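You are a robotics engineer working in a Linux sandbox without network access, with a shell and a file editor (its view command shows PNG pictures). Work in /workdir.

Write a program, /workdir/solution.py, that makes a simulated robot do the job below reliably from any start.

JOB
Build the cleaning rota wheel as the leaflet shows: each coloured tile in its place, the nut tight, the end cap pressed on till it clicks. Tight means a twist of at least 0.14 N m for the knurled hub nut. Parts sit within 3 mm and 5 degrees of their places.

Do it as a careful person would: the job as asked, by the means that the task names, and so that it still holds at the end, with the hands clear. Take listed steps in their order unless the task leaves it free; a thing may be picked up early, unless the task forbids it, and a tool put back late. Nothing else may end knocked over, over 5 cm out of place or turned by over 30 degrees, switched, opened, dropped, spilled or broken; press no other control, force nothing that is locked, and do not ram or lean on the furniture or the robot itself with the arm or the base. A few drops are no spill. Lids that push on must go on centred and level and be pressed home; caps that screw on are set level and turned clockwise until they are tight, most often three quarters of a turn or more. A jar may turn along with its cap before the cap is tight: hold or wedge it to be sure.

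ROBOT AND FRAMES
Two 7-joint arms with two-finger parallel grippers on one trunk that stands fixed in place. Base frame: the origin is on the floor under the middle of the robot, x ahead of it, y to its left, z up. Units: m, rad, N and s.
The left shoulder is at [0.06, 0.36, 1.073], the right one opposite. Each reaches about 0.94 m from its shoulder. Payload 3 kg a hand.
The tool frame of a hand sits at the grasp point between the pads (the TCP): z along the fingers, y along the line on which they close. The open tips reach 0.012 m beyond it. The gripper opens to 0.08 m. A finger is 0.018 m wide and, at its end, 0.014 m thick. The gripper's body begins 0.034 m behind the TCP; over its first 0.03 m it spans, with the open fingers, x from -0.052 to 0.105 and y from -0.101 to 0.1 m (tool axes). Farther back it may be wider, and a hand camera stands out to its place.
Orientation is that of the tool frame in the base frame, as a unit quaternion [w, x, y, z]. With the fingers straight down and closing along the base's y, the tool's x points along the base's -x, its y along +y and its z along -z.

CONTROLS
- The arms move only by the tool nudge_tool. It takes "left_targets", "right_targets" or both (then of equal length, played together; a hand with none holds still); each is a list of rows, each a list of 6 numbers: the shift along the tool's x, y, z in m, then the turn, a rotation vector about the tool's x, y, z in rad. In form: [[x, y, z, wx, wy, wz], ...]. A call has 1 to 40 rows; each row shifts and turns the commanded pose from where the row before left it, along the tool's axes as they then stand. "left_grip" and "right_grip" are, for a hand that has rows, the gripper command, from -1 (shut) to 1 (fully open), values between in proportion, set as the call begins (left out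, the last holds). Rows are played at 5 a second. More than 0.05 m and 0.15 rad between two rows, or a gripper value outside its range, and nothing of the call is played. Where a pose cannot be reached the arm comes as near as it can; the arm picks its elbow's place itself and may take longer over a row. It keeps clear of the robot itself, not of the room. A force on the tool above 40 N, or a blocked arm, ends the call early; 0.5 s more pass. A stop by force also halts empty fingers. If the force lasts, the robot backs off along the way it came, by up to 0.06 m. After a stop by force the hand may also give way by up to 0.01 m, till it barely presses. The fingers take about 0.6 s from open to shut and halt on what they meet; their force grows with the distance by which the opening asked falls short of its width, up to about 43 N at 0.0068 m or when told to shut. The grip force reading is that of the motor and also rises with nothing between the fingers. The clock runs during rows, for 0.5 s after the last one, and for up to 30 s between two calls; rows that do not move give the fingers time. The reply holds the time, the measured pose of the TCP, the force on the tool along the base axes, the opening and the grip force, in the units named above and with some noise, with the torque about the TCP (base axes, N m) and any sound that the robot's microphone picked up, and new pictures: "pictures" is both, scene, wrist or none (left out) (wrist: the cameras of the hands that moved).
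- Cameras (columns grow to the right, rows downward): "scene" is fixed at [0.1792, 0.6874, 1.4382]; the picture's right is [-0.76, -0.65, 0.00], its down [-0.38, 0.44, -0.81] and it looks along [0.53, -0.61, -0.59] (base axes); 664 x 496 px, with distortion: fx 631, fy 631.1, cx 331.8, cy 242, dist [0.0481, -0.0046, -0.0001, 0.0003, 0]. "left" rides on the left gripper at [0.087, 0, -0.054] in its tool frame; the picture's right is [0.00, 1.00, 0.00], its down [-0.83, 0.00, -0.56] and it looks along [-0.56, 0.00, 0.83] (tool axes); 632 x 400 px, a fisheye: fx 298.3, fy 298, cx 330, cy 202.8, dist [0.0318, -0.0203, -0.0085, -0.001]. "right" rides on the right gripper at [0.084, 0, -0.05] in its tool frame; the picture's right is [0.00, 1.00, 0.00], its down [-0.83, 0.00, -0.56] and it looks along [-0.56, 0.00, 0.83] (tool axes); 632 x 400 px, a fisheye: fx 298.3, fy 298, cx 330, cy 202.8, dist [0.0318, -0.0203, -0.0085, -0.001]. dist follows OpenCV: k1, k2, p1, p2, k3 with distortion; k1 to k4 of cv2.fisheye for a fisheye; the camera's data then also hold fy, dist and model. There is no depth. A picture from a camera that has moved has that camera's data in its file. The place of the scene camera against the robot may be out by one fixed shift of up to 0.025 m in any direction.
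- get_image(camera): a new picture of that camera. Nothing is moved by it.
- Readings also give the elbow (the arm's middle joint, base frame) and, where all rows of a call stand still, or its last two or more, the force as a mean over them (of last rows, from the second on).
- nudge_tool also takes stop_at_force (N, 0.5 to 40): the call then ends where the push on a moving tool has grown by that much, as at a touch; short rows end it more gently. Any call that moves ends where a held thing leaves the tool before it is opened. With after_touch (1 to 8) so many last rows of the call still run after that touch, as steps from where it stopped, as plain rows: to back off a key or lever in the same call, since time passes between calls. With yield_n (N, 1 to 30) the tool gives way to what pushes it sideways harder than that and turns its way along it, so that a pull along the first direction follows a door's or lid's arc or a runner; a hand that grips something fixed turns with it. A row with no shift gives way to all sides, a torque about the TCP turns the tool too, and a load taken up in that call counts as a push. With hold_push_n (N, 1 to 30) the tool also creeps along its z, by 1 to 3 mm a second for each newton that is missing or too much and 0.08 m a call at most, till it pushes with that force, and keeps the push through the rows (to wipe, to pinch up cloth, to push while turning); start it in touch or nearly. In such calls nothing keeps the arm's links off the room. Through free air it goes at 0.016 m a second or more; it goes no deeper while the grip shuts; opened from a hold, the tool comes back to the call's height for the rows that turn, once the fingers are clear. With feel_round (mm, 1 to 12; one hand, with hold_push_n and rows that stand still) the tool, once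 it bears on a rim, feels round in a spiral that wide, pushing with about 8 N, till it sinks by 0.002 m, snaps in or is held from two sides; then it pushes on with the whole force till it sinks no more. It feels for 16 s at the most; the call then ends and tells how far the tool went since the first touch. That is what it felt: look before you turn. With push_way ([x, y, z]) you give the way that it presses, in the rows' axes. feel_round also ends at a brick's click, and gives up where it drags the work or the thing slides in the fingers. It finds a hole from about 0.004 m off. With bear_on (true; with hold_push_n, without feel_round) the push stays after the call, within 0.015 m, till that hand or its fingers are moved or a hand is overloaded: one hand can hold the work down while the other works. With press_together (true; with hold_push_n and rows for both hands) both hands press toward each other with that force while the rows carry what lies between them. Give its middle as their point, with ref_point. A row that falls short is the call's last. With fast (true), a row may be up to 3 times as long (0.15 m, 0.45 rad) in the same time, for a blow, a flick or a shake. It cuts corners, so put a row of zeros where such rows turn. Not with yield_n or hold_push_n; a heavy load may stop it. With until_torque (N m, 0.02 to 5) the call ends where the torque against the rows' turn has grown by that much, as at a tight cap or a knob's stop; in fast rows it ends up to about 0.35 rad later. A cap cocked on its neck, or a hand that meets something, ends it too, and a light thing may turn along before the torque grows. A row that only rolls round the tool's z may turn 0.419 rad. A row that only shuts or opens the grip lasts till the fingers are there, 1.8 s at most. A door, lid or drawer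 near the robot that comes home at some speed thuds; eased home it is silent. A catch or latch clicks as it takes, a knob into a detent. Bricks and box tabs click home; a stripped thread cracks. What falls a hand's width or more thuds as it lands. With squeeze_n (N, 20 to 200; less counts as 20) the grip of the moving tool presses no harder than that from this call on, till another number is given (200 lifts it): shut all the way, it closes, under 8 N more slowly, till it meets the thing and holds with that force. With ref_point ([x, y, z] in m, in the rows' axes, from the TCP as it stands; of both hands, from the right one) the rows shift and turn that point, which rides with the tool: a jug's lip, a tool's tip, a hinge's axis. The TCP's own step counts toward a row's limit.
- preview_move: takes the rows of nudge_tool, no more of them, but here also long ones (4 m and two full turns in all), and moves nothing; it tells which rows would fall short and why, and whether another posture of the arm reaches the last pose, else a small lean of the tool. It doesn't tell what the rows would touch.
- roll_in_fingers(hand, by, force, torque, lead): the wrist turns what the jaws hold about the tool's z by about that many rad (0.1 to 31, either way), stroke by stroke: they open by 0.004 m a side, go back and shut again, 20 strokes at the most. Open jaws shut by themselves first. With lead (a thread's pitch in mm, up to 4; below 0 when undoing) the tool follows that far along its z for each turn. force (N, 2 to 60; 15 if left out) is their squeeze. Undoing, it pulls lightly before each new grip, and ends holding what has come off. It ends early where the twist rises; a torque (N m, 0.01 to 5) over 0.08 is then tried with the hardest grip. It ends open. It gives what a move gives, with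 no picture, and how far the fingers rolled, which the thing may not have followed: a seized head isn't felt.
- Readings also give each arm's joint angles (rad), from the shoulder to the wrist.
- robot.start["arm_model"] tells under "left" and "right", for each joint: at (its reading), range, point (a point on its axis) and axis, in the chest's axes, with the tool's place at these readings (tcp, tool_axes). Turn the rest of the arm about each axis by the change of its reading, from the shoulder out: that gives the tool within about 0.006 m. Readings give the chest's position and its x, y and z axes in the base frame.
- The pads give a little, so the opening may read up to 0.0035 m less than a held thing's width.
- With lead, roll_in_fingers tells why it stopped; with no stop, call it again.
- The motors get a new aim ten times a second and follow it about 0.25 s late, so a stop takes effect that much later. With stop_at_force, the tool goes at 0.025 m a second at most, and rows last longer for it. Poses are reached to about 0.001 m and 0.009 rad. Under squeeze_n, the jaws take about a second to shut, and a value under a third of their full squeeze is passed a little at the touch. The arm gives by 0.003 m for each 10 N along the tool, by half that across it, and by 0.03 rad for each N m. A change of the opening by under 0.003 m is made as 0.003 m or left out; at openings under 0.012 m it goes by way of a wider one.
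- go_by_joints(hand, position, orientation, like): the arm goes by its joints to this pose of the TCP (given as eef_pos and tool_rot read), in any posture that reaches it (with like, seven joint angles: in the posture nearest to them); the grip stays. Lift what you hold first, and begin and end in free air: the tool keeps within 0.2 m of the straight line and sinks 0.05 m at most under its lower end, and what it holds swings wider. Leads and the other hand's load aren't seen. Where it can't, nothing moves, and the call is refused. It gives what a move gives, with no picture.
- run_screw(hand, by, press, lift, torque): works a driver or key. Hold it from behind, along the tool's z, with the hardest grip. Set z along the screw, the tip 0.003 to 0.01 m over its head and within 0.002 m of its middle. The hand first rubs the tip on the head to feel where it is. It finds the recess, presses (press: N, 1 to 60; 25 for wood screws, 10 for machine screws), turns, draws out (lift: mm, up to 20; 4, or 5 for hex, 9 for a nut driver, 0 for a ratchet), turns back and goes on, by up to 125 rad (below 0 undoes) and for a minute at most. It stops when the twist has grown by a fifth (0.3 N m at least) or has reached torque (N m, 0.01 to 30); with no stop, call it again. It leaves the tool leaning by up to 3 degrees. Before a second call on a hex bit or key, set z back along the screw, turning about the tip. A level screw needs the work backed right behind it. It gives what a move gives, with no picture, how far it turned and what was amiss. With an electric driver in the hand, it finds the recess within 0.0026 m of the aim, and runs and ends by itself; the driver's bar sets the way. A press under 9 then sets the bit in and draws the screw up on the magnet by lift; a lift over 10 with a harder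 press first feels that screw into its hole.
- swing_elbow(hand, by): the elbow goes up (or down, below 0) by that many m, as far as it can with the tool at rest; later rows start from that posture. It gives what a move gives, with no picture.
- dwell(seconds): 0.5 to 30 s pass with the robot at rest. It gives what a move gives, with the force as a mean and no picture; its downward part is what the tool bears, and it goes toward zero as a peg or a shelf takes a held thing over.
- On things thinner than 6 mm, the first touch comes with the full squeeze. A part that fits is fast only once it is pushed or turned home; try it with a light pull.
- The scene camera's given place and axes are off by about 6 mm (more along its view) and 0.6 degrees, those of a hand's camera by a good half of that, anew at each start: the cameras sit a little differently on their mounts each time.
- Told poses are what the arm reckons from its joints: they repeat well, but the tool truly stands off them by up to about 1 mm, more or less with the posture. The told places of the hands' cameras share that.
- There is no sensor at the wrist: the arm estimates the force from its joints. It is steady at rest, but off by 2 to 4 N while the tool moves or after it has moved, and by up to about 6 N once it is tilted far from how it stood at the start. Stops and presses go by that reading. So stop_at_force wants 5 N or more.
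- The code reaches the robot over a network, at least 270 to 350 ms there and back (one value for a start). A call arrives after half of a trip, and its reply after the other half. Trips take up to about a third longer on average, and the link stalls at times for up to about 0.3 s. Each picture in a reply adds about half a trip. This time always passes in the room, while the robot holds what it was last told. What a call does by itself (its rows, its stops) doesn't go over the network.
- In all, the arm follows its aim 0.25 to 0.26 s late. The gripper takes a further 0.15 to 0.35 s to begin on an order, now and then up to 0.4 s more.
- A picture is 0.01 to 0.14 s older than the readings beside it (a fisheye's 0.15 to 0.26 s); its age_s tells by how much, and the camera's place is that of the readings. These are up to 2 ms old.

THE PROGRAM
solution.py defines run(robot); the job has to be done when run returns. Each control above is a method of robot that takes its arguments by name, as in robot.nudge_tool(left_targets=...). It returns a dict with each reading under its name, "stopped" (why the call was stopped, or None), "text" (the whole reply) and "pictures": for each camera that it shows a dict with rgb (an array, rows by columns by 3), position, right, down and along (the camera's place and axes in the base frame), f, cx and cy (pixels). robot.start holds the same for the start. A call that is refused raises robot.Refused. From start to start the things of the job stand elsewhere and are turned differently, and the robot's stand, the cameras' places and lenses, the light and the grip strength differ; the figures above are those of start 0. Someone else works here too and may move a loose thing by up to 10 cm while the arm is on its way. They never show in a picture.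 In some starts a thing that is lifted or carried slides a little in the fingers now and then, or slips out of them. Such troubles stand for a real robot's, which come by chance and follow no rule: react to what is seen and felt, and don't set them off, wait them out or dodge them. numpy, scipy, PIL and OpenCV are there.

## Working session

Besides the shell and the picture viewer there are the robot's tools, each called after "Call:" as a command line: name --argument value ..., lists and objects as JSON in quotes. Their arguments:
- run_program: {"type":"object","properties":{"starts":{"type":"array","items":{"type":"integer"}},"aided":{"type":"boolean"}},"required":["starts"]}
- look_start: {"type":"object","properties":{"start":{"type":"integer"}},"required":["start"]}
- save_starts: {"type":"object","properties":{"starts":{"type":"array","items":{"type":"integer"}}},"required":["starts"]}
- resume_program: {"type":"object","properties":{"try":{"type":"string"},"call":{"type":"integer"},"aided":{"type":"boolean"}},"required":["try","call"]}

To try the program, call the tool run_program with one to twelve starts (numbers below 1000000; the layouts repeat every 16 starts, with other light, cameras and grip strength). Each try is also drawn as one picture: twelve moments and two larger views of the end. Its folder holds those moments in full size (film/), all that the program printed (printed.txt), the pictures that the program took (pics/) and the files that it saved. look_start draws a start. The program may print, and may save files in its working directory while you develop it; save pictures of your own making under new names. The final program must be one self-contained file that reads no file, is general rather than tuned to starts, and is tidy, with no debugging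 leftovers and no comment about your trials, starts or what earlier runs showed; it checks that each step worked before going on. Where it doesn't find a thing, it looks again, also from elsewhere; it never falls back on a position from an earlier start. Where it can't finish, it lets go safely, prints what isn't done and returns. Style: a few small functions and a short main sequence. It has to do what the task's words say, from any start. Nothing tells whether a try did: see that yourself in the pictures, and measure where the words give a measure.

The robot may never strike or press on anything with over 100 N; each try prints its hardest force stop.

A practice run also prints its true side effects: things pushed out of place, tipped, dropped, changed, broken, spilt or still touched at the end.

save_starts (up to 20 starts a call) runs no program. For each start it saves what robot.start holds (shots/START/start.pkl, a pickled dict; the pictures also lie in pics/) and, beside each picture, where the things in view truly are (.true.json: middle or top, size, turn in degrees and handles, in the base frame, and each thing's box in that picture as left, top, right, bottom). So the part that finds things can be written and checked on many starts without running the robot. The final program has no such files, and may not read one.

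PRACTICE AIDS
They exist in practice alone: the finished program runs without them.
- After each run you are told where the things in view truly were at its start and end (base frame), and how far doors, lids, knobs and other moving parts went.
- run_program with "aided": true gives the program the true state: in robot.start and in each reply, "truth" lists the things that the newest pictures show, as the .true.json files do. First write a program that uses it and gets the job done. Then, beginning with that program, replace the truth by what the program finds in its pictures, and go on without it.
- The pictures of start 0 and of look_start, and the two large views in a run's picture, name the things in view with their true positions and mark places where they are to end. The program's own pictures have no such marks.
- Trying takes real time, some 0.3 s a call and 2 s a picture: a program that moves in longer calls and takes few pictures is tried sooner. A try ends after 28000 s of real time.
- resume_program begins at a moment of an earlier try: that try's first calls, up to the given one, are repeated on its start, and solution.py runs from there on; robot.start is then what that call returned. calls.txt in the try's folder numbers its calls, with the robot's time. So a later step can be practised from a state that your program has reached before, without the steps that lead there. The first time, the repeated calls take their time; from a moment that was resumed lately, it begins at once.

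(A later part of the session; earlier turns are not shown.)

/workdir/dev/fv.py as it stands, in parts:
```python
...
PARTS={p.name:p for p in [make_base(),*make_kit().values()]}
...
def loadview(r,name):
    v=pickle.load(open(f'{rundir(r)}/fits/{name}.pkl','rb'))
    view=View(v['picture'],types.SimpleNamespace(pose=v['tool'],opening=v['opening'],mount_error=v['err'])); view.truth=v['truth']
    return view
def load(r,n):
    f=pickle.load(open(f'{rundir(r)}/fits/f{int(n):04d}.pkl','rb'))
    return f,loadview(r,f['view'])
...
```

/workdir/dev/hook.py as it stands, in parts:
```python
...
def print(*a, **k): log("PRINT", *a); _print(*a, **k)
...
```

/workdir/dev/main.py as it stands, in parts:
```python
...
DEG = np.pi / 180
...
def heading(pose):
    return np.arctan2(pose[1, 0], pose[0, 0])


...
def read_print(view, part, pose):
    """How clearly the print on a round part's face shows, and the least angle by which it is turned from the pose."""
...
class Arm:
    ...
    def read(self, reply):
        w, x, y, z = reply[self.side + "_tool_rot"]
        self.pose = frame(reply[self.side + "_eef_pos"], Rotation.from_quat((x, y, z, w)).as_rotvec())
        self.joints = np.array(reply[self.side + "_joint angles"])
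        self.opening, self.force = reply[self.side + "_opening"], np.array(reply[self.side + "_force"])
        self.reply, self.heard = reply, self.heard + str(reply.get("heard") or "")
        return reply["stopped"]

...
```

```bash
cd /workdir; sed -n '/^\[27[0-9]\]/,$p' runs/028_start40/log.txt | cut -c1-220 | head -230; ls runs/028_start40/pics | tail -30; ls runs/028_start40/film
```

```text
[270]   . nudge l 2  t=552.0 [0.6709, 0.0557, 0.8381] F [1.1, 0.1, -2.1] op 0.0445  
[271]   fit#103 base share=1.00 at [671.88  51.73 739.87] h=-9.6 tilt=0.0 change [-0.24  0.32  0.23] r[-0.    0.02 -0.01]
[271]   fit#104 room number wheel share=1.00 at [672.33  52.1  771.47] h=-9.7 tilt=0.5 change [ 0.35  0.44 -0.4 ] r[ 0.38  0.32 -0.1 ]
[271] in_place room number wheel True [ 0.35  0.44 -0.4 ] r[ 0.38  0.32 -0.1 ]
[271] < mount checkpoint 271 cpu 0.4
[271] > mount week disc
[271] > best_plan week disc
[271] < best_plan right take [ 0.83 -0.24  0.76] aim 81->65 lean 40->40 roll -0 back 0.004 open 0.071 lift 0.04 seating True goal [0.67 0.05] cost 0.4 q [ 0.09  0.89 -0.1   1.23  0.9   1.09  1.29] cpu 0.2
[272]   . nudge l 4  t=555.1 [0.6713, 0.0562, 0.9299] F [1.5, 0.1, 0.4] op 0.0445  
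[273]   . go_by l 0  t=558.4 [0.4197, 0.5197, 1.0402] F [-1.2, -3.2, 2.2] op 0.0445 ('q', [-0.377, -0.435, -0.04, 2.602, -0.017, 0.976, -0.4]) 
[274]   . go_by r 0  t=561.9 [0.828, -0.2398, 0.9301] F [0.1, -1.9, -0.9] op 0.0477 ('q', [0.099, 0.853, -0.115, 1.23, 0.885, 1.114, 1.314]) 
[275]   . nudge r 5  t=563.7 [0.8282, -0.2392, 0.8068] F [-0.6, -3.6, -1.1] op 0.0477  
[276]   . nudge r 1 {'right_grip': 0.77} t=565.1 [0.828, -0.2392, 0.8066] F [-0.8, -3.6, -1.3] op 0.0707  
[277]   fit#105 week disc share=1.00 at [ 828.99 -235.59  740.15] h=6.4 tilt=0.0 change [ 0.48 -0.31  0.26] r[-0.01 -0.01 -0.01]
[278]   . nudge r 2  t=567.5 [0.8287, -0.2402, 0.7799] F [-0.1, -2.9, -1.6] op 0.0707  
[279]   . nudge r 5 {'stop_at_force': 9} t=569.3 [0.8287, -0.24, 0.757] F [0.6, -2.8, -1.5] op 0.0707  
[280]   . nudge r 1 {'right_grip': -1.0} t=571.3 [0.8285, -0.24, 0.7567] F [0.5, -2.7, -1.6] op 0.0525  
[281]   . nudge r 20  t=576.3 [0.6688, 0.0478, 0.869] F [0.9, -2.7, -1.5] op 0.0518  
[281] > insert
[282]   fit#106 week disc share=0.84 at [672.    52.28 846.9 ] h=-9.3 tilt=1.5 change [ 1.11  0.98 -5.45] r[-1.28  0.48 -0.12] held [-9.84  0.82 20.47]
[282]   fit#107 base share=0.94 at [672.49  50.12 740.18] h=-9.8 tilt=0.1 change [ 0.86 -1.48  0.31] r[-0.04  0.01 -0.16]
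[283]   . nudge r 1 {'stop_at_force': 10} t=578.5 [0.6689, 0.0449, 0.8657] F [0.6, -2.3, -0.9] op 0.0518  
[284]   . nudge r 5 {'stop_at_force': 6} t=580.4 [0.669, 0.0451, 0.8574] F [0.3, -2.1, -0.2] op 0.0518  
[284] < insert <class 'numpy.ndarray'> cpu 0.0
[285]   . nudge r 11 {'stop_at_force': 8} t=583.3 [0.6691, 0.0445, 0.8138] F [-0.1, -3.6, 4.0] op 0.0518  
[286]   . nudge r 1 {'right_grip': 0.595} t=584.5 [0.669, 0.0444, 0.8128] F [0.4, -2.0, 1.8] op 0.0638  
[287]   . nudge r 2  t=585.8 [0.6685, 0.0451, 0.8574] F [0.4, -2.9, -0.2] op 0.0638  
[288]   fit#108 base share=1.00 at [672.52  50.13 740.36] h=-9.8 tilt=0.1 change [0.03 0.02 0.18] r[-0.03  0.   -0.02]
[288]   fit#109 week disc share=1.00 at [672.47  49.74 790.48] h=-9.8 tilt=0.6 change [-0.02 -0.46 -0.88] r[0.31 0.55 0.  ]
[288] in_place week disc True [-0.02 -0.46 -0.88] r[0.31 0.55 0.  ]
[288] < mount checkpoint 288 cpu 0.4
[288] > mount brass collar
[288] > best_plan brass collar
[288] < best_plan left take [0.85 0.26 0.76] aim -60->-62 lean 40->40 roll 0 back 0.004 open 0.042 lift 0.04 seating True goal [0.67 0.05] cost 0.5 q [ 0.12  0.85 -0.11  1.32  0.99  0.8   1.5 ] cpu 0.2
[289]   . nudge r 3  t=588.6 [0.6679, 0.0455, 0.9298] F [-0.9, -2.8, -1.1] op 0.0638  
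[290]   . go_by r 0  t=591.8 [0.3995, -0.36, 1.0401] F [2.1, -0.2, -1.7] op 0.0638 ('q', [0.024, -0.63, -0.024, 2.749, -0.017, 1.021, 0.014]) 
[291]   . go_by l 0  t=595.4 [0.8542, 0.2603, 0.9297] F [1.4, -2.6, 0.3] op 0.0445 ('q', [0.101, 0.815, -0.082, 1.332, 0.937, 0.81, 1.541]) 
[292]   . nudge l 5  t=597.2 [0.8551, 0.2614, 0.8083] F [0.9, -0.7, 1.6] op 0.0445  
[293]   . nudge l 1 {'left_grip': 0.062} t=598.8 [0.8542, 0.2612, 0.807] F [0.9, -1.7, 0.5] op 0.0414  
[294]   fit#110 brass collar share=1.00 at [855.48 256.45 740.06] h=0.0 tilt=0.0 change [-0.94 -0.6   0.11] r[ 0.  0. -0.]
[295]   . nudge l 2  t=601.2 [0.8534, 0.2602, 0.7788] F [1.2, -3.1, 1.6] op 0.0414  
[296]   . nudge l 5 {'stop_at_force': 9} t=603.0 [0.8537, 0.2605, 0.7574] F [0.8, -2.3, 0.2] op 0.0414  
[297]   . nudge l 1 {'left_grip': -1.0} t=604.7 [0.8538, 0.2605, 0.7576] F [1.0, -2.4, 0.0] op 0.0242  
[298]   . nudge l 18  t=609.1 [0.6709, 0.0533, 0.8694] F [0.9, -1.0, 1.0] op 0.024  
[298] > insert
[299]   fit#111 brass collar share=0.75 at [673.33  49.18 851.87] h=-1.4 tilt=0.7 change [ 0.19 -0.32 -0.  ] r[-0.4  -0.2   0.01] held [-7.6 -0.  16.5]
[299]   fit#112 base share=1.00 at [671.54  51.47 739.94] h=-9.6 tilt=0.0 change [-1.19  1.15 -0.43] r[ 0.05 -0.03  0.21]
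[300]   . nudge l 1 {'stop_at_force': 10} t=611.4 [0.6693, 0.0555, 0.862] F [1.7, -2.5, 0.9] op 0.024  
[301]   . nudge l 5 {'stop_at_force': 6} t=613.3 [0.6695, 0.0554, 0.8525] F [1.7, -1.9, 0.8] op 0.024  
[301] < insert <class 'numpy.ndarray'> cpu 0.0
[302]   . nudge l 8 {'stop_at_force': 8} t=615.6 [0.6698, 0.0552, 0.8321] F [1.6, -4.3, -0.3] op 0.024  stopped in row 8 (left hand): the force on the tool changed by as much as was asked; the commanded pose now lies on 
[303]   . nudge l 3 {'hold_push_n': 5, 'feel_round': 2, 'push_way': [-0.6324737409776822, 0.0061212687575163405, 0.7745576137657508]} t=620.3 [0.6689, 0.055, 0.8217] F [2.4, -4.3, 1.8] op 0.024  the left tool went since 
[304]   . nudge l 1 {'left_grip': -0.113} t=621.6 [0.669, 0.055, 0.8217] F [2.6, -4.1, 1.4] op 0.035  
[305]   . nudge l 2  t=622.8 [0.6684, 0.0551, 0.8663] F [1.7, -2.8, -0.4] op 0.035  
[306]   fit#113 base share=1.00 at [671.43  51.43 739.88] h=-9.6 tilt=0.0 change [-0.1  -0.05 -0.05] r[ 0.02 -0.03 -0.01]
[306]   fit#114 brass collar share=1.00 at [671.04  51.48 802.76] h=-9.6 tilt=0.7 change [-0.38 -0.02 -0.12] r[ 0.5  0.5 -0. ]
[306] in_place brass collar True [-0.38 -0.02 -0.12] r[ 0.5  0.5 -0. ]
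[306] < mount checkpoint 306 cpu 0.4
[306] > mount hub nut
[306] > best_plan hub nut
[306] < best_plan right take [ 0.75 -0.31  0.76] aim 0->34 lean 35->35 roll 0 back 0.004 open 0.048 lift 0.04 seating True goal [0.67 0.05] cost 0.7 q [ 0.13  0.52 -0.09  2.05 -0.25 -0.04 -2.83] cpu 0.3
[307]   . nudge l 3  t=625.6 [0.6683, 0.0551, 0.9297] F [0.4, -3.7, 0.2] op 0.035  
[308]   . go_by l 0  t=629.2 [0.4202, 0.5202, 1.0397] F [0.5, -0.3, -0.5] op 0.035 ('q', [-0.379, -0.433, -0.037, 2.601, -0.023, 0.977, -0.4]) 
[309]   . go_by r 0  t=634.1 [0.7519, -0.3104, 0.9303] F [0.2, -1.3, -1.5] op 0.0638 ('q', [0.096, 0.468, -0.056, 2.058, -0.253, 0.007, -2.836]) 
[310]   . nudge r 5  t=636.0 [0.7517, -0.3107, 0.8065] F [1.0, -2.1, -0.2] op 0.0638  
[311]   . nudge r 1 {'right_grip': 0.195} t=637.4 [0.7515, -0.3107, 0.8063] F [1.2, -2.4, -0.5] op 0.0478  
[312]   fit#115 hub nut share=0.73 at [ 755.81 -310.6   739.94] h=0.0 tilt=0.0 change [ 0.12  0.1  -0.  ] r[-0.  0. -0.]
[313]   . nudge r 2  t=639.8 [0.752, -0.3109, 0.7798] F [0.4, -2.7, 0.7] op 0.0478  
[314]   . nudge r 5 {'stop_at_force': 9} t=641.6 [0.7509, -0.31, 0.7559] F [0.8, -2.8, 0.7] op 0.0478  
[315]   . nudge r 1 {'right_grip': -1.0} t=643.5 [0.7509, -0.3101, 0.7559] F [0.8, -3.0, 1.0] op 0.0304  
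[316]   . nudge r 22  t=649.0 [0.6683, 0.0494, 0.8696] F [0.0, -2.0, 0.0] op 0.0304  
[316] > insert
[317]   fit#116 hub nut share=0.83 at [673.14  51.14 854.87] h=33.8 tilt=0.8 change [ 0.18 -1.14  1.13] r[ 0.06 -0.86 -0.11] held [-4.31  1.13 15.06]
[317]   fit#117 base share=0.99 at [672.64  50.   740.48] h=-9.8 tilt=0.0 change [ 1.44 -1.2   0.59] r[ 0.01 -0.01 -0.22]
[318]   . nudge r 2 {'stop_at_force': 10} t=651.4 [0.6677, 0.0476, 0.8591] F [0.5, -1.8, 1.8] op 0.0304  
[319]   . nudge r 1 {'stop_at_force': 10} t=652.6 [0.6681, 0.0489, 0.8596] F [0.3, -2.1, 1.4] op 0.0304  
[320]   . nudge r 1 {'stop_at_force': 10} t=653.7 [0.6683, 0.0475, 0.8594] F [0.1, -1.8, 1.0] op 0.0304  
[321]   . nudge r 1 {'stop_at_force': 10} t=654.7 [0.6672, 0.0483, 0.8593] F [0.1, -2.0, 0.6] op 0.0304  
[322]   . nudge r 1 {'stop_at_force': 10} t=655.8 [0.668, 0.0485, 0.8593] F [-0.3, -2.3, 1.0] op 0.0304  
[323]   . nudge r 5 {'stop_at_force': 6} t=657.6 [0.6684, 0.0482, 0.8501] F [-0.5, -2.5, 1.9] op 0.0304  
[323] < insert <class 'numpy.ndarray'> cpu 0.1
[324]   . nudge r 4 {'stop_at_force': 8} t=659.2 [0.6681, 0.0477, 0.8368] F [-0.5, -2.6, 0.9] op 0.0306  
[325]   . nudge r 1 {'right_grip': 0.02} t=660.6 [0.6691, 0.048, 0.8368] F [0.0, -2.6, 0.4] op 0.0403  
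[326]   . nudge r 2  t=661.9 [0.6681, 0.0477, 0.8819] F [1.9, -2.9, -1.0] op 0.0403  
[327]   fit#118 base share=1.00 at [672.77  50.37 740.2 ] h=-9.9 tilt=0.1 change [ 0.06  0.38 -0.28] r[-0.01 -0.05 -0.02]
[327]   fit#119 hub nut share=0.92 at [672.11  49.5  819.83] h=-9.9 tilt=0.7 change [-0.41 -0.96 -1.37] r[-0.58  0.43 -0.  ]
[327] in_place hub nut True [-0.41 -0.96 -1.37] r[-0.58  0.43 -0.  ]
[327] < mount checkpoint 327 cpu 0.4
[327] > tighten
[328]   . nudge r 2  t=664.5 [0.6681, 0.0481, 0.9299] F [1.5, -0.4, -0.2] op 0.0403  
[329]   . go_by r 0  t=668.3 [0.6731, 0.0504, 0.9299] F [1.2, -1.0, -1.0] op 0.0403 ('q', [0.611, 0.738, -0.03, 1.339, 0.023, 1.063, -0.798]) 
[330]   . nudge r 3  t=669.7 [0.6724, 0.0503, 0.8655] F [0.3, -1.9, -1.7] op 0.0403  
[331]   . nudge r 1 {'right_grip': 0.15} t=671.3 [0.6723, 0.0503, 0.8652] F [0.5, -1.7, -1.1] op 0.0464  
[332]   fit#120 base share=0.85 at [672.32  50.55 740.26] h=-10.0 tilt=0.0 change [-0.47  0.1   0.06] r[-0.03  0.05 -0.08]
[333]   . nudge r 6 {'stop_at_force': 9} t=674.5 [0.6725, 0.0505, 0.8355] F [0.5, -0.9, -0.5] op 0.0464  
[334]   . nudge r 1 {'stop_at_force': 10} t=675.7 [0.6726, 0.0505, 0.8354] F [0.0, -1.0, -1.0] op 0.0464  
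[335]   . roll_ r 0 {'by': 15, 'force': 15, 'lead': 1.25, 'torque': 0.3} t=729.8 [0.6723, 0.0501, 0.8327] F [1.2, -0.9, -1.1] op 0.0485  fingers rolled: 14.992 | strokes: 6
[336]   . roll_ r 0 {'by': 15, 'force': 15, 'lead': 1.25, 'torque': 0.3} t=794.1 [0.6719, 0.0499, 0.8293] F [-0.4, 0.5, -1.9] op 0.0483  fingers rolled: 14.992 | strokes: 6
[337]   . roll_ r 0 {'by': 15, 'force': 15, 'lead': 1.25, 'torque': 0.3} t=844.6 [0.6714, 0.0507, 0.8275] F [-0.5, -1.8, 0.3] op 0.0486  fingers rolled: 8.203 | strokes: 5 | stopped: the twist at the wrist rose to the to
[338]   . roll_ r 0 {'by': 15, 'force': 15, 'lead': 1.25, 'torque': 0.3} t=857.4 [0.6711, 0.051, 0.8274] F [1.4, -1.4, -1.7] op 0.0477  fingers rolled: 0.0 | strokes: 2 | stopped: the twist at the wrist rose to the torqu
[339]   . nudge r 1 {'right_grip': 0.192} t=858.5 [0.6712, 0.051, 0.8275] F [1.4, -1.4, -1.6] op 0.0477  
[340]   . nudge r 2  t=859.7 [0.6707, 0.0507, 0.8727] F [-0.1, -1.0, -2.0] op 0.0477  
[341]   fit#121 base share=0.90 at [671.61  50.11 740.41] h=-10.4 tilt=0.1 change [-0.62 -0.55  0.15] r[-0.02 -0.03 -0.42]
[341]   fit#122 hub nut share=0.62 at [671.58  50.61 814.44] h=-10.4 tilt=0.3 change [-0.06  0.43 -1.46] r[-0.27 -0.03  0.01]
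[341] < tighten <class 'numpy.bool'> cpu 0.3
[341] > slide_base
[342]   . nudge r 3  t=862.4 [0.6717, 0.0503, 0.9303] F [-0.5, 1.0, -2.3] op 0.0477  
[343]   . go_by r 0  t=864.1 [0.6721, 0.0505, 0.9304] F [-0.8, -3.5, -1.1] op 0.0477 ('q', [0.599, 0.733, -0.012, 1.347, 0.012, 1.058, -0.791]) 
[344]   . nudge r 3  t=865.6 [0.6712, 0.0496, 0.8747] F [0.0, -2.1, 0.3] op 0.0477  
[345]   . nudge r 1 {'right_grip': 0.15} t=866.6 [0.6711, 0.0496, 0.8746] F [0.1, -2.4, -0.3] op 0.0477  
[346]   fit#123 base share=0.86 at [671.56  50.24 740.04] h=-10.4 tilt=0.0 change [-0.07  0.12 -0.36] r[ 0.05  0.09 -0.03]
[347]   . nudge r 6 {'stop_at_force': 9} t=869.9 [0.6719, 0.0501, 0.845] F [-0.7, -1.5, 0.6] op 0.0477  
[348]   . nudge r 1 {'right_grip': -1.0} t=871.5 [0.6715, 0.0502, 0.845] F [-1.9, -1.4, 0.5] op 0.0074  
[349]   . nudge r 17 {'stop_at_force': 25} t=875.9 [0.7502, 0.0564, 0.8445] F [-5.1, 0.7, 0.0] op 0.0074  right hand out of reach, approached as far as the arm can: row 17 (row 17: the arm is stretched; short by 0.004 m 
[350]   . nudge r 1 {'right_grip': -0.25} t=878.2 [0.7503, 0.0564, 0.8446] F [0.1, 1.2, 0.1] op 0.0302  
[351]   . nudge r 2  t=879.4 [0.7518, 0.0555, 0.8751] F [0.7, -2.5, -0.8] op 0.0302  
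[352]   fit#124 base share=0.87 at [750.64  56.04 740.11] h=-13.5 tilt=0.1 change [ 0.5  -0.28  0.07] r[-0.06 -0.01 -3.05]
[352] < slide_base checkpoint 352 cpu 0.1
[352] > press_cap
[352] > mount end cap
[352] > best_plan end cap
[352] < best_plan right take [ 0.7  -0.3   0.76] aim 75->66 lean 40->40 roll -0 back 0.004 open 0.034 lift 0.04 seating True goal [0.75 0.06] cost 0.3 q [ 0.07  0.49 -0.11  1.9   1.03  0.88  1.07] cpu 0.4
[353]   . nudge r 3  t=882.3 [0.7496, 0.0544, 0.9286] F [-1.4, -2.1, -0.8] op 0.0302  
[354]   . go_by r 0  t=886.0 [0.705, -0.2958, 0.9304] F [-0.6, -0.7, 0.1] op 0.0302 ('q', [0.103, 0.447, -0.148, 1.902, 1.021, 0.909, 1.105]) 
[355]   . nudge r 5  t=887.8 [0.7045, -0.2946, 0.806] F [-1.2, -3.9, -1.0] op 0.0302  
[356]   . nudge r 1 {'right_grip': -0.15} t=889.3 [0.7043, -0.2945, 0.806] F [-1.2, -3.8, -1.2] op 0.0342  
[357]   fit#125 end cap share=0.86 at [ 706.82 -291.41  739.88] h=0.0 tilt=0.0 change [ 0.93 -0.32 -0.07] r[-0.02  0.01  0.  ]
[358]   . nudge r 2  t=891.7 [0.7052, -0.2957, 0.7801] F [-0.2, -1.6, -0.5] op 0.0342  
[359]   . nudge r 5 {'stop_at_force': 9} t=893.6 [0.7059, -0.2956, 0.7563] F [1.7, -3.0, -0.7] op 0.0342  
[360]   . nudge r 1 {'right_grip': -1.0} t=895.0 [0.7058, -0.2956, 0.7563] F [1.5, -3.1, -0.5] op 0.0171  
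[361]   . nudge r 23  t=900.4 [0.7503, 0.0511, 0.87] F [0.9, -0.8, -3.0] op 0.0171  
[361] > insert
[362]   fit#126 end cap share=0.87 at [753.09  54.69 853.68] h=-9.2 tilt=0.4 change [ 1.04 -0.28 -0.02] r[-0.12  0.11 -0.1 ] held [-7.25  1.08 15.37]
[362]   fit#127 base share=1.00 at [751.    55.85 740.26] h=-13.4 tilt=0.1 change [ 0.39 -0.1   0.15] r[-0.    0.    0.06]
[363]   . nudge r 1 {'stop_at_force': 10} t=902.8 [0.7481, 0.0529, 0.8611] F [1.9, -2.5, -0.5] op 0.0171  
[364]   . nudge r 1 {'stop_at_force': 10} t=903.9 [0.7484, 0.0517, 0.8601] F [1.6, -0.3, -1.0] op 0.0171  
[365]   . nudge r 1 {'stop_at_force': 10} t=905.1 [0.7483, 0.0524, 0.8612] F [1.5, -1.2, -0.8] op 0.0171  
[366]   . nudge r 5 {'stop_at_force': 6} t=906.9 [0.7482, 0.0524, 0.8513] F [1.1, -0.9, 0.9] op 0.0171  
[366] < insert <class 'numpy.ndarray'> cpu 0.0
[367]   . nudge r 1 {'stop_at_force': 8} t=907.9 [0.7485, 0.0526, 0.8501] F [0.3, -2.8, 1.0] op 0.0171  
[368]   . nudge r 1 {'right_grip': -0.325} t=909.1 [0.7484, 0.0528, 0.85] F [0.4, -1.0, 0.8] op 0.027  
[369]   . nudge r 2  t=910.4 [0.7479, 0.0531, 0.8943] F [3.0, -2.6, -2.3] op 0.027  
[370]   fit#128 base share=1.00 at [751.05  55.98 739.92] h=-13.4 tilt=0.1 change [ 0.02  0.14 -0.33] r[0.   0.05 0.  ]
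[370]   fit#129 end cap share=1.00 at [750.72  55.41 834.52] h=-13.4 tilt=1.0 change [-0.33 -0.72  1.6 ] r[-0.77  0.48 -0.  ]
[370] in_place end cap True [-0.33 -0.72  1.6 ] r[-0.77  0.48 -0.  ]
[370] < mount checkpoint 370 cpu 0.5
[371]   . nudge r 2  t=912.9 [0.7484, 0.0538, 0.9302] F [0.8, -3.6, -1.8] op 0.027  
[372]   . go_by r 0  t=916.2 [0.3997, -0.3605, 1.0399] F [2.1, -1.1, -0.9] op 0.027 ('q', [0.03, -0.632, -0.031, 2.752, -0.019, 1.016, 0.014]) 
[373]   . go_by l 0  t=919.5 [0.7508, 0.0554, 0.9297] F [1.0, -1.0, -1.0] op 0.035 ('q', [0.393, 0.812, 0.031, 1.213, -0.024, 1.121, -0.771]) 
[374]   . nudge l 2  t=920.7 [0.7515, 0.0567, 0.8925] F [-0.5, -3.1, -1.7] op 0.035  
[375]   . nudge l 1 {'left_grip': 0.15} t=922.1 [0.7514, 0.0568, 0.8922] F [-0.8, -3.5, -2.3] op 0.0461  
[376]   fit#130 base share=0.95 at [750.56  57.23 739.83] h=-13.2 tilt=0.1 change [-0.77  1.1  -0.1 ] r[-0.01 -0.02  0.16]
[377]   . nudge l 1 {'left_grip': -1.0} t=925.5 [0.7514, 0.0568, 0.8922] F [-0.8, -3.5, -2.4] op 0.0  
[378]   . nudge l 2 {'stop_at_force': 10} t=927.0 [0.7499, 0.0572, 0.8736] F [-0.2, -0.8, -0.1] op 0.0  
[379]   . nudge l 1 {'stop_at_force': 10} t=928.1 [0.7511, 0.0566, 0.8743] F [0.6, -2.0, 0.4] op 0.0  
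[380]   . nudge l 1 {'stop_at_force': 10} t=929.2 [0.7508, 0.0579, 0.8745] F [0.6, -3.0, -0.1] op 0.0  
[381]   . nudge l 1 {'stop_at_force': 10} t=930.3 [0.75, 0.0568, 0.8734] F [-0.3, -2.4, 0.5] op 0.0  
[382]   . nudge l 1 {'stop_at_force': 10} t=931.3 [0.751, 0.0573, 0.8738] F [-1.3, -2.5, 1.1] op 0.0  
[383]   . nudge l 13 {'stop_at_force': 15} t=934.2 [0.7516, 0.057, 0.8612] F [0.3, -2.3, 0.8] op 0.0  heard: snap | stopped in row 10 (left hand): the force on the tool changed by as much as was asked; the commanded pose
[384]   . nudge l 3  t=935.6 [0.75, 0.0579, 0.8733] F [-3.8, -1.6, -1.3] op 0.0  
[384] < press_cap True cpu 0.6
[385]   . nudge l 3  t=937.1 [0.7502, 0.0572, 0.9298] F [-0.2, 0.4, -3.0] op 0.0  
[386]   . go_by l 0  t=940.4 [0.4198, 0.5195, 1.0402] F [-2.0, -1.1, -1.2] op 0.0 ('q', [-0.368, -0.436, -0.049, 2.604, -0.023, 0.972, -0.398]) 
[386] END cpu 26.839652287
332_right.json
332_right.png
338_left.json
338_left.png
343_left.json
343_left.png
351_left.json
351_left.png
357_right.json
357_right.png
363_right.json
363_right.png
373_right.json
373_right.png
378_right.json
378_right.png
390_right.json
390_right.png
395_right.json
395_right.png
401_right.json
401_right.png
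407_right.json
407_right.png
412_right.json
412_right.png
420_right.json
420_right.png
426_left.json
426_left.png
00_0s.png
01_41s.png
02_70s.png
03_112s.png
04_145s.png
05_218s.png
06_275s.png
07_382s.png
08_473s.png
09_649s.png
10_845s.png
11_941s.png
```

View /workdir/runs/028_start40/film.png

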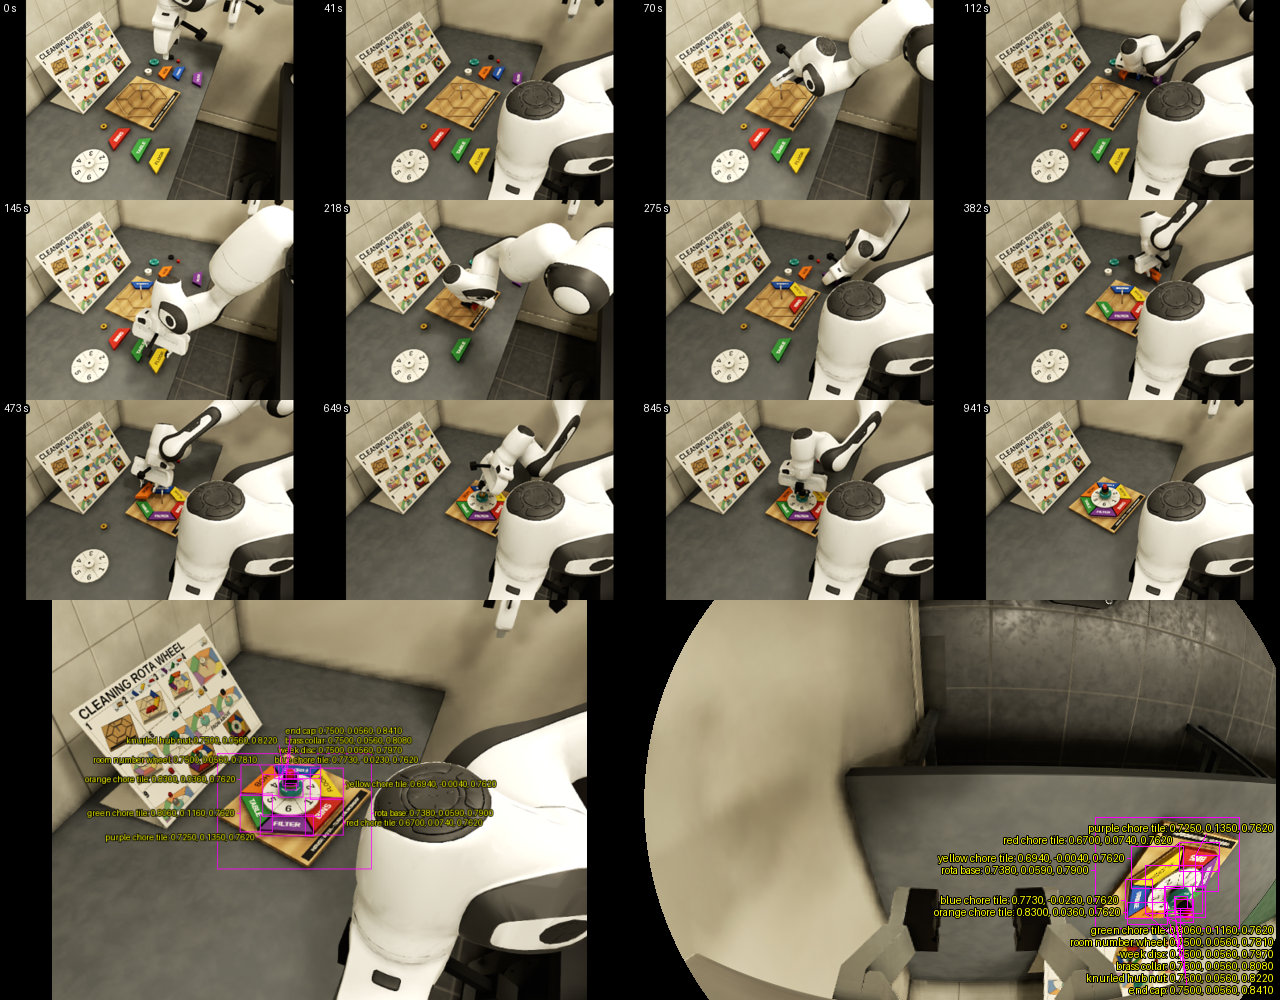

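```bash
cd /workdir; cat dev/hook.py; cat dev/t_print.py; cat dev/fv.py; ls runs/028_start40/fits | tail -5
```

```text
# ================= development hooks
import pickle, time, os, sys, traceback
np.set_printoptions(precision=2, suppress=True, linewidth=200)
_NAME = {"room": "room number wheel", "week": "week disc", "brass": "brass collar", "knurled": "hub nut", "end": "end cap", "rota": "base", "spacer": "spacer bush"}
_log = open("log.txt", "w", buffering=1)
_N = dict(calls=0, fit=0, bench=None, quiet=0)
_print = print
def log(*a): _print(f"[{_N['calls']}]", *a, file=_log)
def print(*a, **k): log("PRINT", *a); _print(*a, **k)
def _fmt(T):
    t = twist(T); return f"{t[:3]*1e3} r{t[3:]/DEG}"
class _Spy:
    def __init__(s, r): s._r = r; s.start = r.start; s.Refused = r.Refused
    def __getattr__(s, n):
        f = getattr(s._r, n)
        def g(**k):
            try: r = f(**k)
            except s.Refused as e:
                log("REFUSED", n, e); raise
            _N['calls'] += 1
            side = k.get('hand') or ('left' if 'left_targets' in k else 'right')
            if 'truth' in r: _N['truth'] = r['truth']
            extra = [l for l in r['text'].split('\n') if not l.startswith(('left_', 'right_', 'chest', 't:', 'left joints', 'right joints', 'stops so far', 'hardest'))]
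            opts = {a: (round(b, 3) if isinstance(b, float) else b) for a, b in k.items() if not a.endswith('targets') and a not in ('like', 'orientation', 'position', 'hand', 'pictures')}
            if side + '_eef_pos' in r and not ('pictures' in k and not extra):
                log('  .', n[:5], side[0], len(k.get(side + '_targets', [])), opts or '', f"t={r['t']}", r[side + '_eef_pos'], 'F', r[side + '_force'], 'op', r[side + '_opening'], ('q', r[side+'_joint angles']) if n.startswith('go') else '', ' | '.join(extra))
            return r
        return g
_fit = fit
def fit(view, part, start, spread, solids=(), about=None, search=0.006):
    pose, share = _fit(view, part, start, spread, solids, about, search)
    _N['fit'] += 1
    log(f"  fit#{_N['fit']} {part.name} share={share:.2f} at {pose[:3,3]*1e3} h={heading(pose)/DEG:.1f} tilt={tilt(pose)/DEG:.1f} change {_fmt(between(start, pose))}" + (f" held {between(view.tool,pose)[:3,3]*1e3}" if about is not None else ""))
    os.makedirs("fits", exist_ok=True)
    if not hasattr(view, 'saved'):
        view.saved = f"v{_N['calls']:04d}"
        pickle.dump(dict(picture=view.picture, tool=view.tool, opening=view.arm.opening, err=view.arm.mount_error, truth=_N.get('truth')), open(f"fits/{view.saved}.pkl", "wb"))
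    pickle.dump(dict(view=view.saved, name=part.name, start=start, spread=spread, solids=list(solids), about=about, search=search, pose=pose, share=share), open(f"fits/f{_N['fit']:04d}.pkl", "wb"))
    return pose, share
def _wrap(name, after=None):
    f = globals()[name]
    def g(*a, **k):
        t = time.process_time(); log(">", name, *[x.name for x in a if isinstance(x, Part)], *[x.side for x in a if isinstance(x, Arm)])
        r = f(*a, **k)
        if after: log("<", name, after(r, *a), f"cpu {time.process_time()-t:.1f}")
        return r
    globals()[name] = g
def _state(bench):
    return dict(err=[a.mount_error for a in bench.arms], parked=[a.parked for a in bench.arms], base=bench.base.pose, stand=bench.stand, leaflet=bench.leaflet.pose, kit={k: (p.pose, p.done) for k, p in bench.kit.items()}, nut=bench.kit['nut'].seat)
def _restore(bench, s):
    for a, e, p in zip(bench.arms, s['err'], s['parked']): a.mount_error, a.parked = e, p
    bench.base.pose, bench.leaflet.pose, bench.stand = s['base'], s['leaflet'], s['stand']
    for k, (p, d) in s['kit'].items(): bench.kit[k].pose, bench.kit[k].done = p, d
def _ck(r, bench, *a):
    pickle.dump(_state(bench), open(f"state{_N['calls']}.pkl", "wb")); return f"checkpoint {_N['calls']}"
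_wrap('calibrate', lambda r, b, arm: _fmt(arm.mount_error) + ' base ' + _fmt(b.base.pose))
_wrap('survey', lambda r, b, *a: str({k: None if p.pose is None else (p.pose[:2, 3] * 1e3).round().tolist() for k, p in b.kit.items()}) + ' leaflet ' + ('None' if b.leaflet.pose is None else _fmt(b.leaflet.pose)) + _ck(r, b))
for _n in 'best_plan', 'plan_aside': _wrap(_n, lambda p, *a: None if p is None else f"{p.arm.side} take {p.take[:3]} aim {p.take[3]/DEG:.0f}->{p.put[3]/DEG:.0f} lean {p.take[4]/DEG:.0f}->{p.put[4]/DEG:.0f} roll {p.take[5]/DEG:.0f} back {p.grasp[3]:.3f} open {p.opening:.3f} lift {p.lift} seating {p.seating} goal {p.goal[:2,3]} cost {p.cost:.1f} q {p.joints}")
_wrap('mount', _ck)
_wrap('way_out', lambda r, *a: str(r * 1e3))
for _n in 'tighten', 'press_cap', 'drag', 'make_way', 'put_back', 'insert': _wrap(_n, lambda r, *a: str(r if isinstance(r, bool) else type(r)))
_wrap('slide_base', _ck)
def _truth(part):
    w = {"hub nut": "nut"}.get(part.name, part.name.split()[0])
    return [(t['centre'], t['tilt'], t['yaw']) for t in _N.get('truth') or [] if w in t['name']]
def _pp(part, p): return 'None' if p is None else f"middle {part.middle(p)*1e3} tilt {tilt(p)/DEG:.0f} toward {np.arctan2(p[1,2],p[0,2])/DEG:.0f} h {heading(p)/DEG:.0f} TRUE {_truth(part)}"
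def _dump(kind, views, part, solids, rough=None, state=None):
    pickle.dump(dict(views=[dict(picture=v.picture, tool=v.tool, opening=0.05, err=v.arm.mount_error) for v in views], name=part.name, solids=solids, rough=rough, state=state, truth=_N.get('truth')), open(f"{kind}{_N['calls']:04d}.pkl", "wb"))
_wrap('rough_pose', lambda r, b, views, part: (_dump('rough', views, part, b.covers(part), state=_state(b)), _pp(part, r))[1])
_wrap('free_pose', lambda r, views, part, rough, solids: (_dump('free', views, part, solids, rough), _pp(part, r[0]) + f" match {r[1]:.2f} views {len(views)}")[1])
_wrap('examine', lambda r, b, part: _pp(part, part.pose))
_in_place = in_place
def in_place(b, part):
    if part.pose is None: return False
    r = _in_place(b, part); off = between(b.place(part), part.pose)
    if np.linalg.norm(off[:2, 3]) < 0.03: log('in_place', part.name, r, _fmt(off))
    return r
_run = run
def run(robot):
    try: _run(_Spy(robot))
    except Exception:
        log(traceback.format_exc()); _print(traceback.format_exc()[-600:])
    log('END cpu', time.process_time())
import sys; sys.argv=sys.argv[:1]; __name__='x'
exec(open('/workdir/dev/fv.py').read())
ims=[]
for name,key,mod in (('week disc','week',90),('room number wheel','room',60)):
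  out=[]
  for d in sorted(glob.glob('/workdir/runs/0[12][0146]_*')):
    r=d.split('/')[-1][:3]+':'+d.split('start')[-1]
    for fn in sorted(glob.glob(d+'/fits/f*.pkl')):
        f=pickle.load(open(fn,'rb'))
        if f['name']!=name or f['share']<0.93 or f['about'] is not None: continue
        view=loadview(r,f['view'])
        t=[t for t in view.truth or [] if key in t['name']]
        if not t: continue
        dist=np.linalg.norm(view.camera[:3,3]-f['pose'][:3,3])
        if dist>0.25: continue
        p=by_print(view,PARTS[name],f['pose'])
        e=(heading(p)/DEG-t[0]['yaw']-90+mod/2)%mod-mod/2
        out.append((round(float(f['pose'][2,3]),2),round(float(e),1)))
        if key=='week' and len(ims)<6:
            g=np.dstack([*np.mgrid[-.03:.03:200j,-.03:.03:200j],np.full((200,200),PARTS[name].face)])
            P=frame(f['pose'][:3,3],(0,0,(t[0]['yaw']+90)*DEG))
            im=view.colours(view.pixels(moved(P,g))).clip(0,255).astype(np.uint8).copy()
            cv2.line(im,(100,0),(100,199),(255,0,0),1); cv2.line(im,(0,100),(199,100),(255,0,0),1)
            ims.append(cv2.resize(im[::-1,::-1],None,fx=2,fy=2))
  print(name,sorted(out))
cv2.imwrite('/tmp/v.png',np.vstack([np.hstack(ims[:3]),np.hstack(ims[3:6])])[...,::-1])
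"""python3 dev/fv.py run fitno [fitno...] : refit with current code and draw"""
import sys,pickle,json,time,types,glob
exec(open('/workdir/dev/main.py').read())
np.set_printoptions(precision=2,suppress=True,linewidth=200)
PARTS={p.name:p for p in [make_base(),*make_kit().values()]}
def rundir(r): return glob.glob(f"/workdir/runs/{int(str(r).split(chr(58))[0]):03d}_start"+(str(r).split(chr(58))[1] if chr(58) in str(r) else "*"))[0]
def loadview(r,name):
    v=pickle.load(open(f'{rundir(r)}/fits/{name}.pkl','rb'))
    view=View(v['picture'],types.SimpleNamespace(pose=v['tool'],opening=v['opening'],mount_error=v['err'])); view.truth=v['truth']
    return view
def load(r,n):
    f=pickle.load(open(f'{rundir(r)}/fits/f{int(n):04d}.pkl','rb'))
    return f,loadview(r,f['view'])
def draw(view,part,poses,solids=(),S=2):
    im=cv2.resize(view.rgb.clip(0,255).astype(np.uint8),None,fx=S,fy=S,interpolation=cv2.INTER_CUBIC)
    for pose,c in zip(poses,[(0,255,255),(255,0,255),(0,255,0)]):
        P=moved(pose,part.edges[:,:3]); ok=view.shows(P,solids)
        for p in view.pixels(P[ok]): cv2.circle(im,(int(round((p[0]+.5)*S-.5)),int(round((p[1]+.5)*S-.5))),1,c,-1)
    return im
if __name__=='__main__':
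    ims=[]
    for n in sys.argv[2:]:
        f,view=load(sys.argv[1],n); part=PARTS[f['name']]
        pose,share=fit(view,part,f['start'],f['spread'],f['solids'],f['about'],f['search'])
        print(n,f['name'],'was %.2f now %.2f'%(f['share'],share),pose[:3,3]*1e3,'tilt %.1f'%(tilt(pose)/DEG))
        ims.append(draw(view,part,[f['start'],pose],f['solids'],2 if len(sys.argv)<5 else 1))
    if len(ims)>2:
        ims+= [ims[0]*0]*(len(ims)%2); ims=[np.hstack(ims[i:i+2]) for i in range(0,len(ims),2)]
    cv2.imwrite('/tmp/v.png',np.vstack(ims)[...,::-1])
v0352.pkl
v0357.pkl
v0362.pkl
v0370.pkl
v0376.pkl
```

```bash
cd /workdir; cat > dev/t_disc.py <<'EOF'
import sys; args=sys.argv[1:]; sys.argv=sys.argv[:1]; __name__='x'
exec(open('/workdir/dev/fv.py').read())
for d in args:
    r=d.split('/')[-1][:3]+':'+d.split('start')[-1]
    fs=[pickle.load(open(fn,'rb')) for fn in sorted(glob.glob(d+'/fits/f*.pkl'))]
    # last seating of the disc
    i0=max(i for i,f in enumerate(fs) if f['name']=='week disc' and f['about'] is None and f['pose'][2,3]>0.785)
    out=[]; base=None
    for i,f in enumerate(fs[i0-1:]):
        if f['name']!='base' or f['share']<0.6: continue
        view=loadview(r,f['view']); 
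        nxt=fs[i0-1+i+1]['name'] if i0-1+i+1<len(fs) and fs[i0+i]['view']==f['view'] else '-'
        row=[]
        for name in 'week disc','room number wheel':
            part=PARTS[name]; a,ang=read_print(view,part,f['pose']@part.seat); row.append(f"{ang/DEG:5.1f}({a:.2f})")
        out.append(f"{f['view'][1:]} {nxt[:5]:5s} b{heading(f['pose'])/DEG:6.1f} disc {row[0]} wheel {row[1]}")
    print('==',d); print('\n'.join(out))
EOF
python3 dev/t_disc.py runs/028_start40 runs/028_start45 runs/028_start41 runs/028_start42
```

```text
== runs/028_start40
0288 week  b  -9.8 disc  -3.5(0.09) wheel  16.9(0.00)
0299 -     b  -9.6 disc  -4.3(0.05) wheel   1.7(0.01)
0306 brass b  -9.6 disc  -5.2(0.09) wheel  -5.1(0.01)
0317 -     b  -9.8 disc  -5.1(0.05) wheel  11.3(0.02)
0327 hub n b  -9.9 disc  -5.1(0.05) wheel  -2.3(0.01)
0332 -     b -10.0 disc  -3.7(0.06) wheel  -4.8(0.02)
0341 hub n b -10.4 disc   2.9(0.04) wheel  -7.9(0.02)
0346 -     b -10.4 disc  -1.5(0.07) wheel -11.9(0.00)
0352 -     b -13.5 disc  -0.4(0.07) wheel  -6.6(0.01)
0362 -     b -13.4 disc  -2.0(0.04) wheel -12.3(0.00)
0370 end c b -13.4 disc  -3.1(0.07) wheel  16.9(0.01)
0376 -     b -13.2 disc  -1.3(0.05) wheel  -4.0(0.01)
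== runs/028_start45
0502 week  b   0.5 disc   3.2(0.08) wheel   9.5(0.00)
0513 -     b   0.6 disc   0.6(0.04) wheel  -0.9(0.00)
0521 brass b   0.6 disc   2.9(0.09) wheel  -6.6(0.01)
0532 -     b   0.5 disc   1.5(0.03) wheel -12.8(0.01)
0541 hub n b   0.5 disc   2.8(0.05) wheel  -3.0(0.00)
0546 -     b   0.4 disc   4.2(0.07) wheel  -6.9(0.01)
0556 hub n b   0.4 disc   1.6(0.04) wheel  11.5(0.01)
0561 -     b   0.4 disc   0.4(0.09) wheel  -9.7(0.01)
0567 -     b   1.5 disc   1.1(0.09) wheel -13.8(0.01)
0577 -     b   1.5 disc  -2.1(0.04) wheel  10.3(0.00)
0584 end c b   1.5 disc   1.1(0.07) wheel  12.0(0.00)
0589 -     b   1.5 disc   2.6(0.08) wheel  11.7(0.00)
== runs/028_start41
0271 week  b   5.0 disc  -1.3(0.09) wheel   9.0(0.01)
0282 -     b   5.1 disc  -1.9(0.04) wheel  -2.4(0.00)
0290 brass b   5.1 disc  -1.5(0.08) wheel  -6.6(0.01)
0301 -     b   5.0 disc   1.6(0.04) wheel   4.5(0.00)
0308 hub n b   5.0 disc  -1.3(0.07) wheel   3.5(0.01)
0313 -     b   5.0 disc   0.2(0.06) wheel -10.8(0.01)
0322 hub n b   4.7 disc   5.0(0.03) wheel  -5.7(0.02)
0332 -     b   4.7 disc  -6.0(0.04) wheel   4.0(0.00)
0338 end c b   4.7 disc  -2.6(0.06) wheel  -1.2(0.00)
0343 -     b   4.7 disc  -1.0(0.07) wheel  15.3(0.00)
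== runs/028_start42
0255 week  b -18.6 disc   0.1(0.08) wheel -25.6(0.00)
0266 -     b -18.4 disc  -0.3(0.04) wheel   2.0(0.01)
0273 brass b -18.4 disc  -1.4(0.09) wheel  -3.3(0.01)
0284 -     b -18.7 disc   0.1(0.04) wheel   0.9(0.02)
0290 hub n b -18.6 disc  -1.0(0.06) wheel  -2.5(0.01)
0295 -     b -18.7 disc   0.1(0.06) wheel   0.2(0.02)
0306 hub n b -19.6 disc  -1.7(0.04) wheel   7.3(0.01)
0311 -     b -19.6 disc   4.3(0.07) wheel  -3.8(0.01)
0317 -     b -19.5 disc   7.2(0.06) wheel  -2.3(0.02)
0327 -     b -19.5 disc   2.7(0.04) wheel  -3.3(0.00)
0333 end c b -19.4 disc  -0.9(0.08) wheel  24.3(0.00)
0339 -     b -19.3 disc   1.2(0.06) wheel   3.4(0.01)
```

```bash
cd /workdir; ls shots | head -40; python3 - <<'EOF'
import json,glob
f=glob.glob('/workdir/shots/8/pics/*.true.json'); print(f)
print(json.dumps(json.load(open(f[0])))[:1500])
EOF
```

```text
0
1
10
11
12
13
14
15
2
3
4
5
6
7
8
9
['/workdir/shots/8/pics/000_scene.true.json', '/workdir/shots/8/pics/000_right.true.json', '/workdir/shots/8/pics/000_left.true.json']
{"time_s": 0.0, "things": [{"name": "rota base", "centre": [0.76, 0.057, 0.79], "size": [0.26, 0.252, 0.101], "yaw": -98.0, "tilt": 0, "foot_top_z": [0.74, 0.841], "box": [184, 201, 384, 339]}, {"name": "red chore tile", "centre": [0.773, 0.282, 0.748], "size": [0.115, 0.044, 0.016], "yaw": -97.0, "tilt": 0, "foot_top_z": [0.74, 0.756], "box": [188, 327, 248, 385]}, {"name": "yellow chore tile", "centre": [0.586, 0.314, 0.748], "size": [0.115, 0.044, 0.016], "yaw": -95.0, "tilt": 0, "foot_top_z": [0.74, 0.756], "box": [291, 379, 349, 448]}, {"name": "blue chore tile", "centre": [0.676, -0.193, 0.748], "size": [0.115, 0.044, 0.016], "yaw": -89.0, "tilt": 0, "foot_top_z": [0.74, 0.756], "box": [364, 182, 399, 218]}, {"name": "orange chore tile",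 "centre": [0.744, -0.173, 0.748], "size": [0.115, 0.044, 0.016], "yaw": -93.0, "tilt": 0, "foot_top_z": [0.74, 0.756], "box": [328, 181, 366, 216]}, {"name": "green chore tile", "centre": [0.669, 0.298, 0.748], "size": [0.115, 0.044, 0.016], "yaw": -92.0, "tilt": 0, "foot_top_z": [0.74, 0.756], "box": [245, 353, 302, 417]}, {"name": "purple chore tile", "centre": [0.569, -0.182, 0.748], "size": [0.115, 0.044, 0.016], "yaw": -80.0, "tilt": 0, "foot_top_z": [0.74, 0.756], "box": [416, 195, 444, 235]}, {"name": "spacer bush", "centre": [0.824, -0.143, 0.749], "size": [0.038, 0.038, 0.018], "yaw": -99.0, "tilt": 0, "foot_top_z": [0.74, 0.758], "box": [293, 184, 312, 202]}, {"name": "room number wheel", "centre": [0.812, 0.425, 0.749], "size
```

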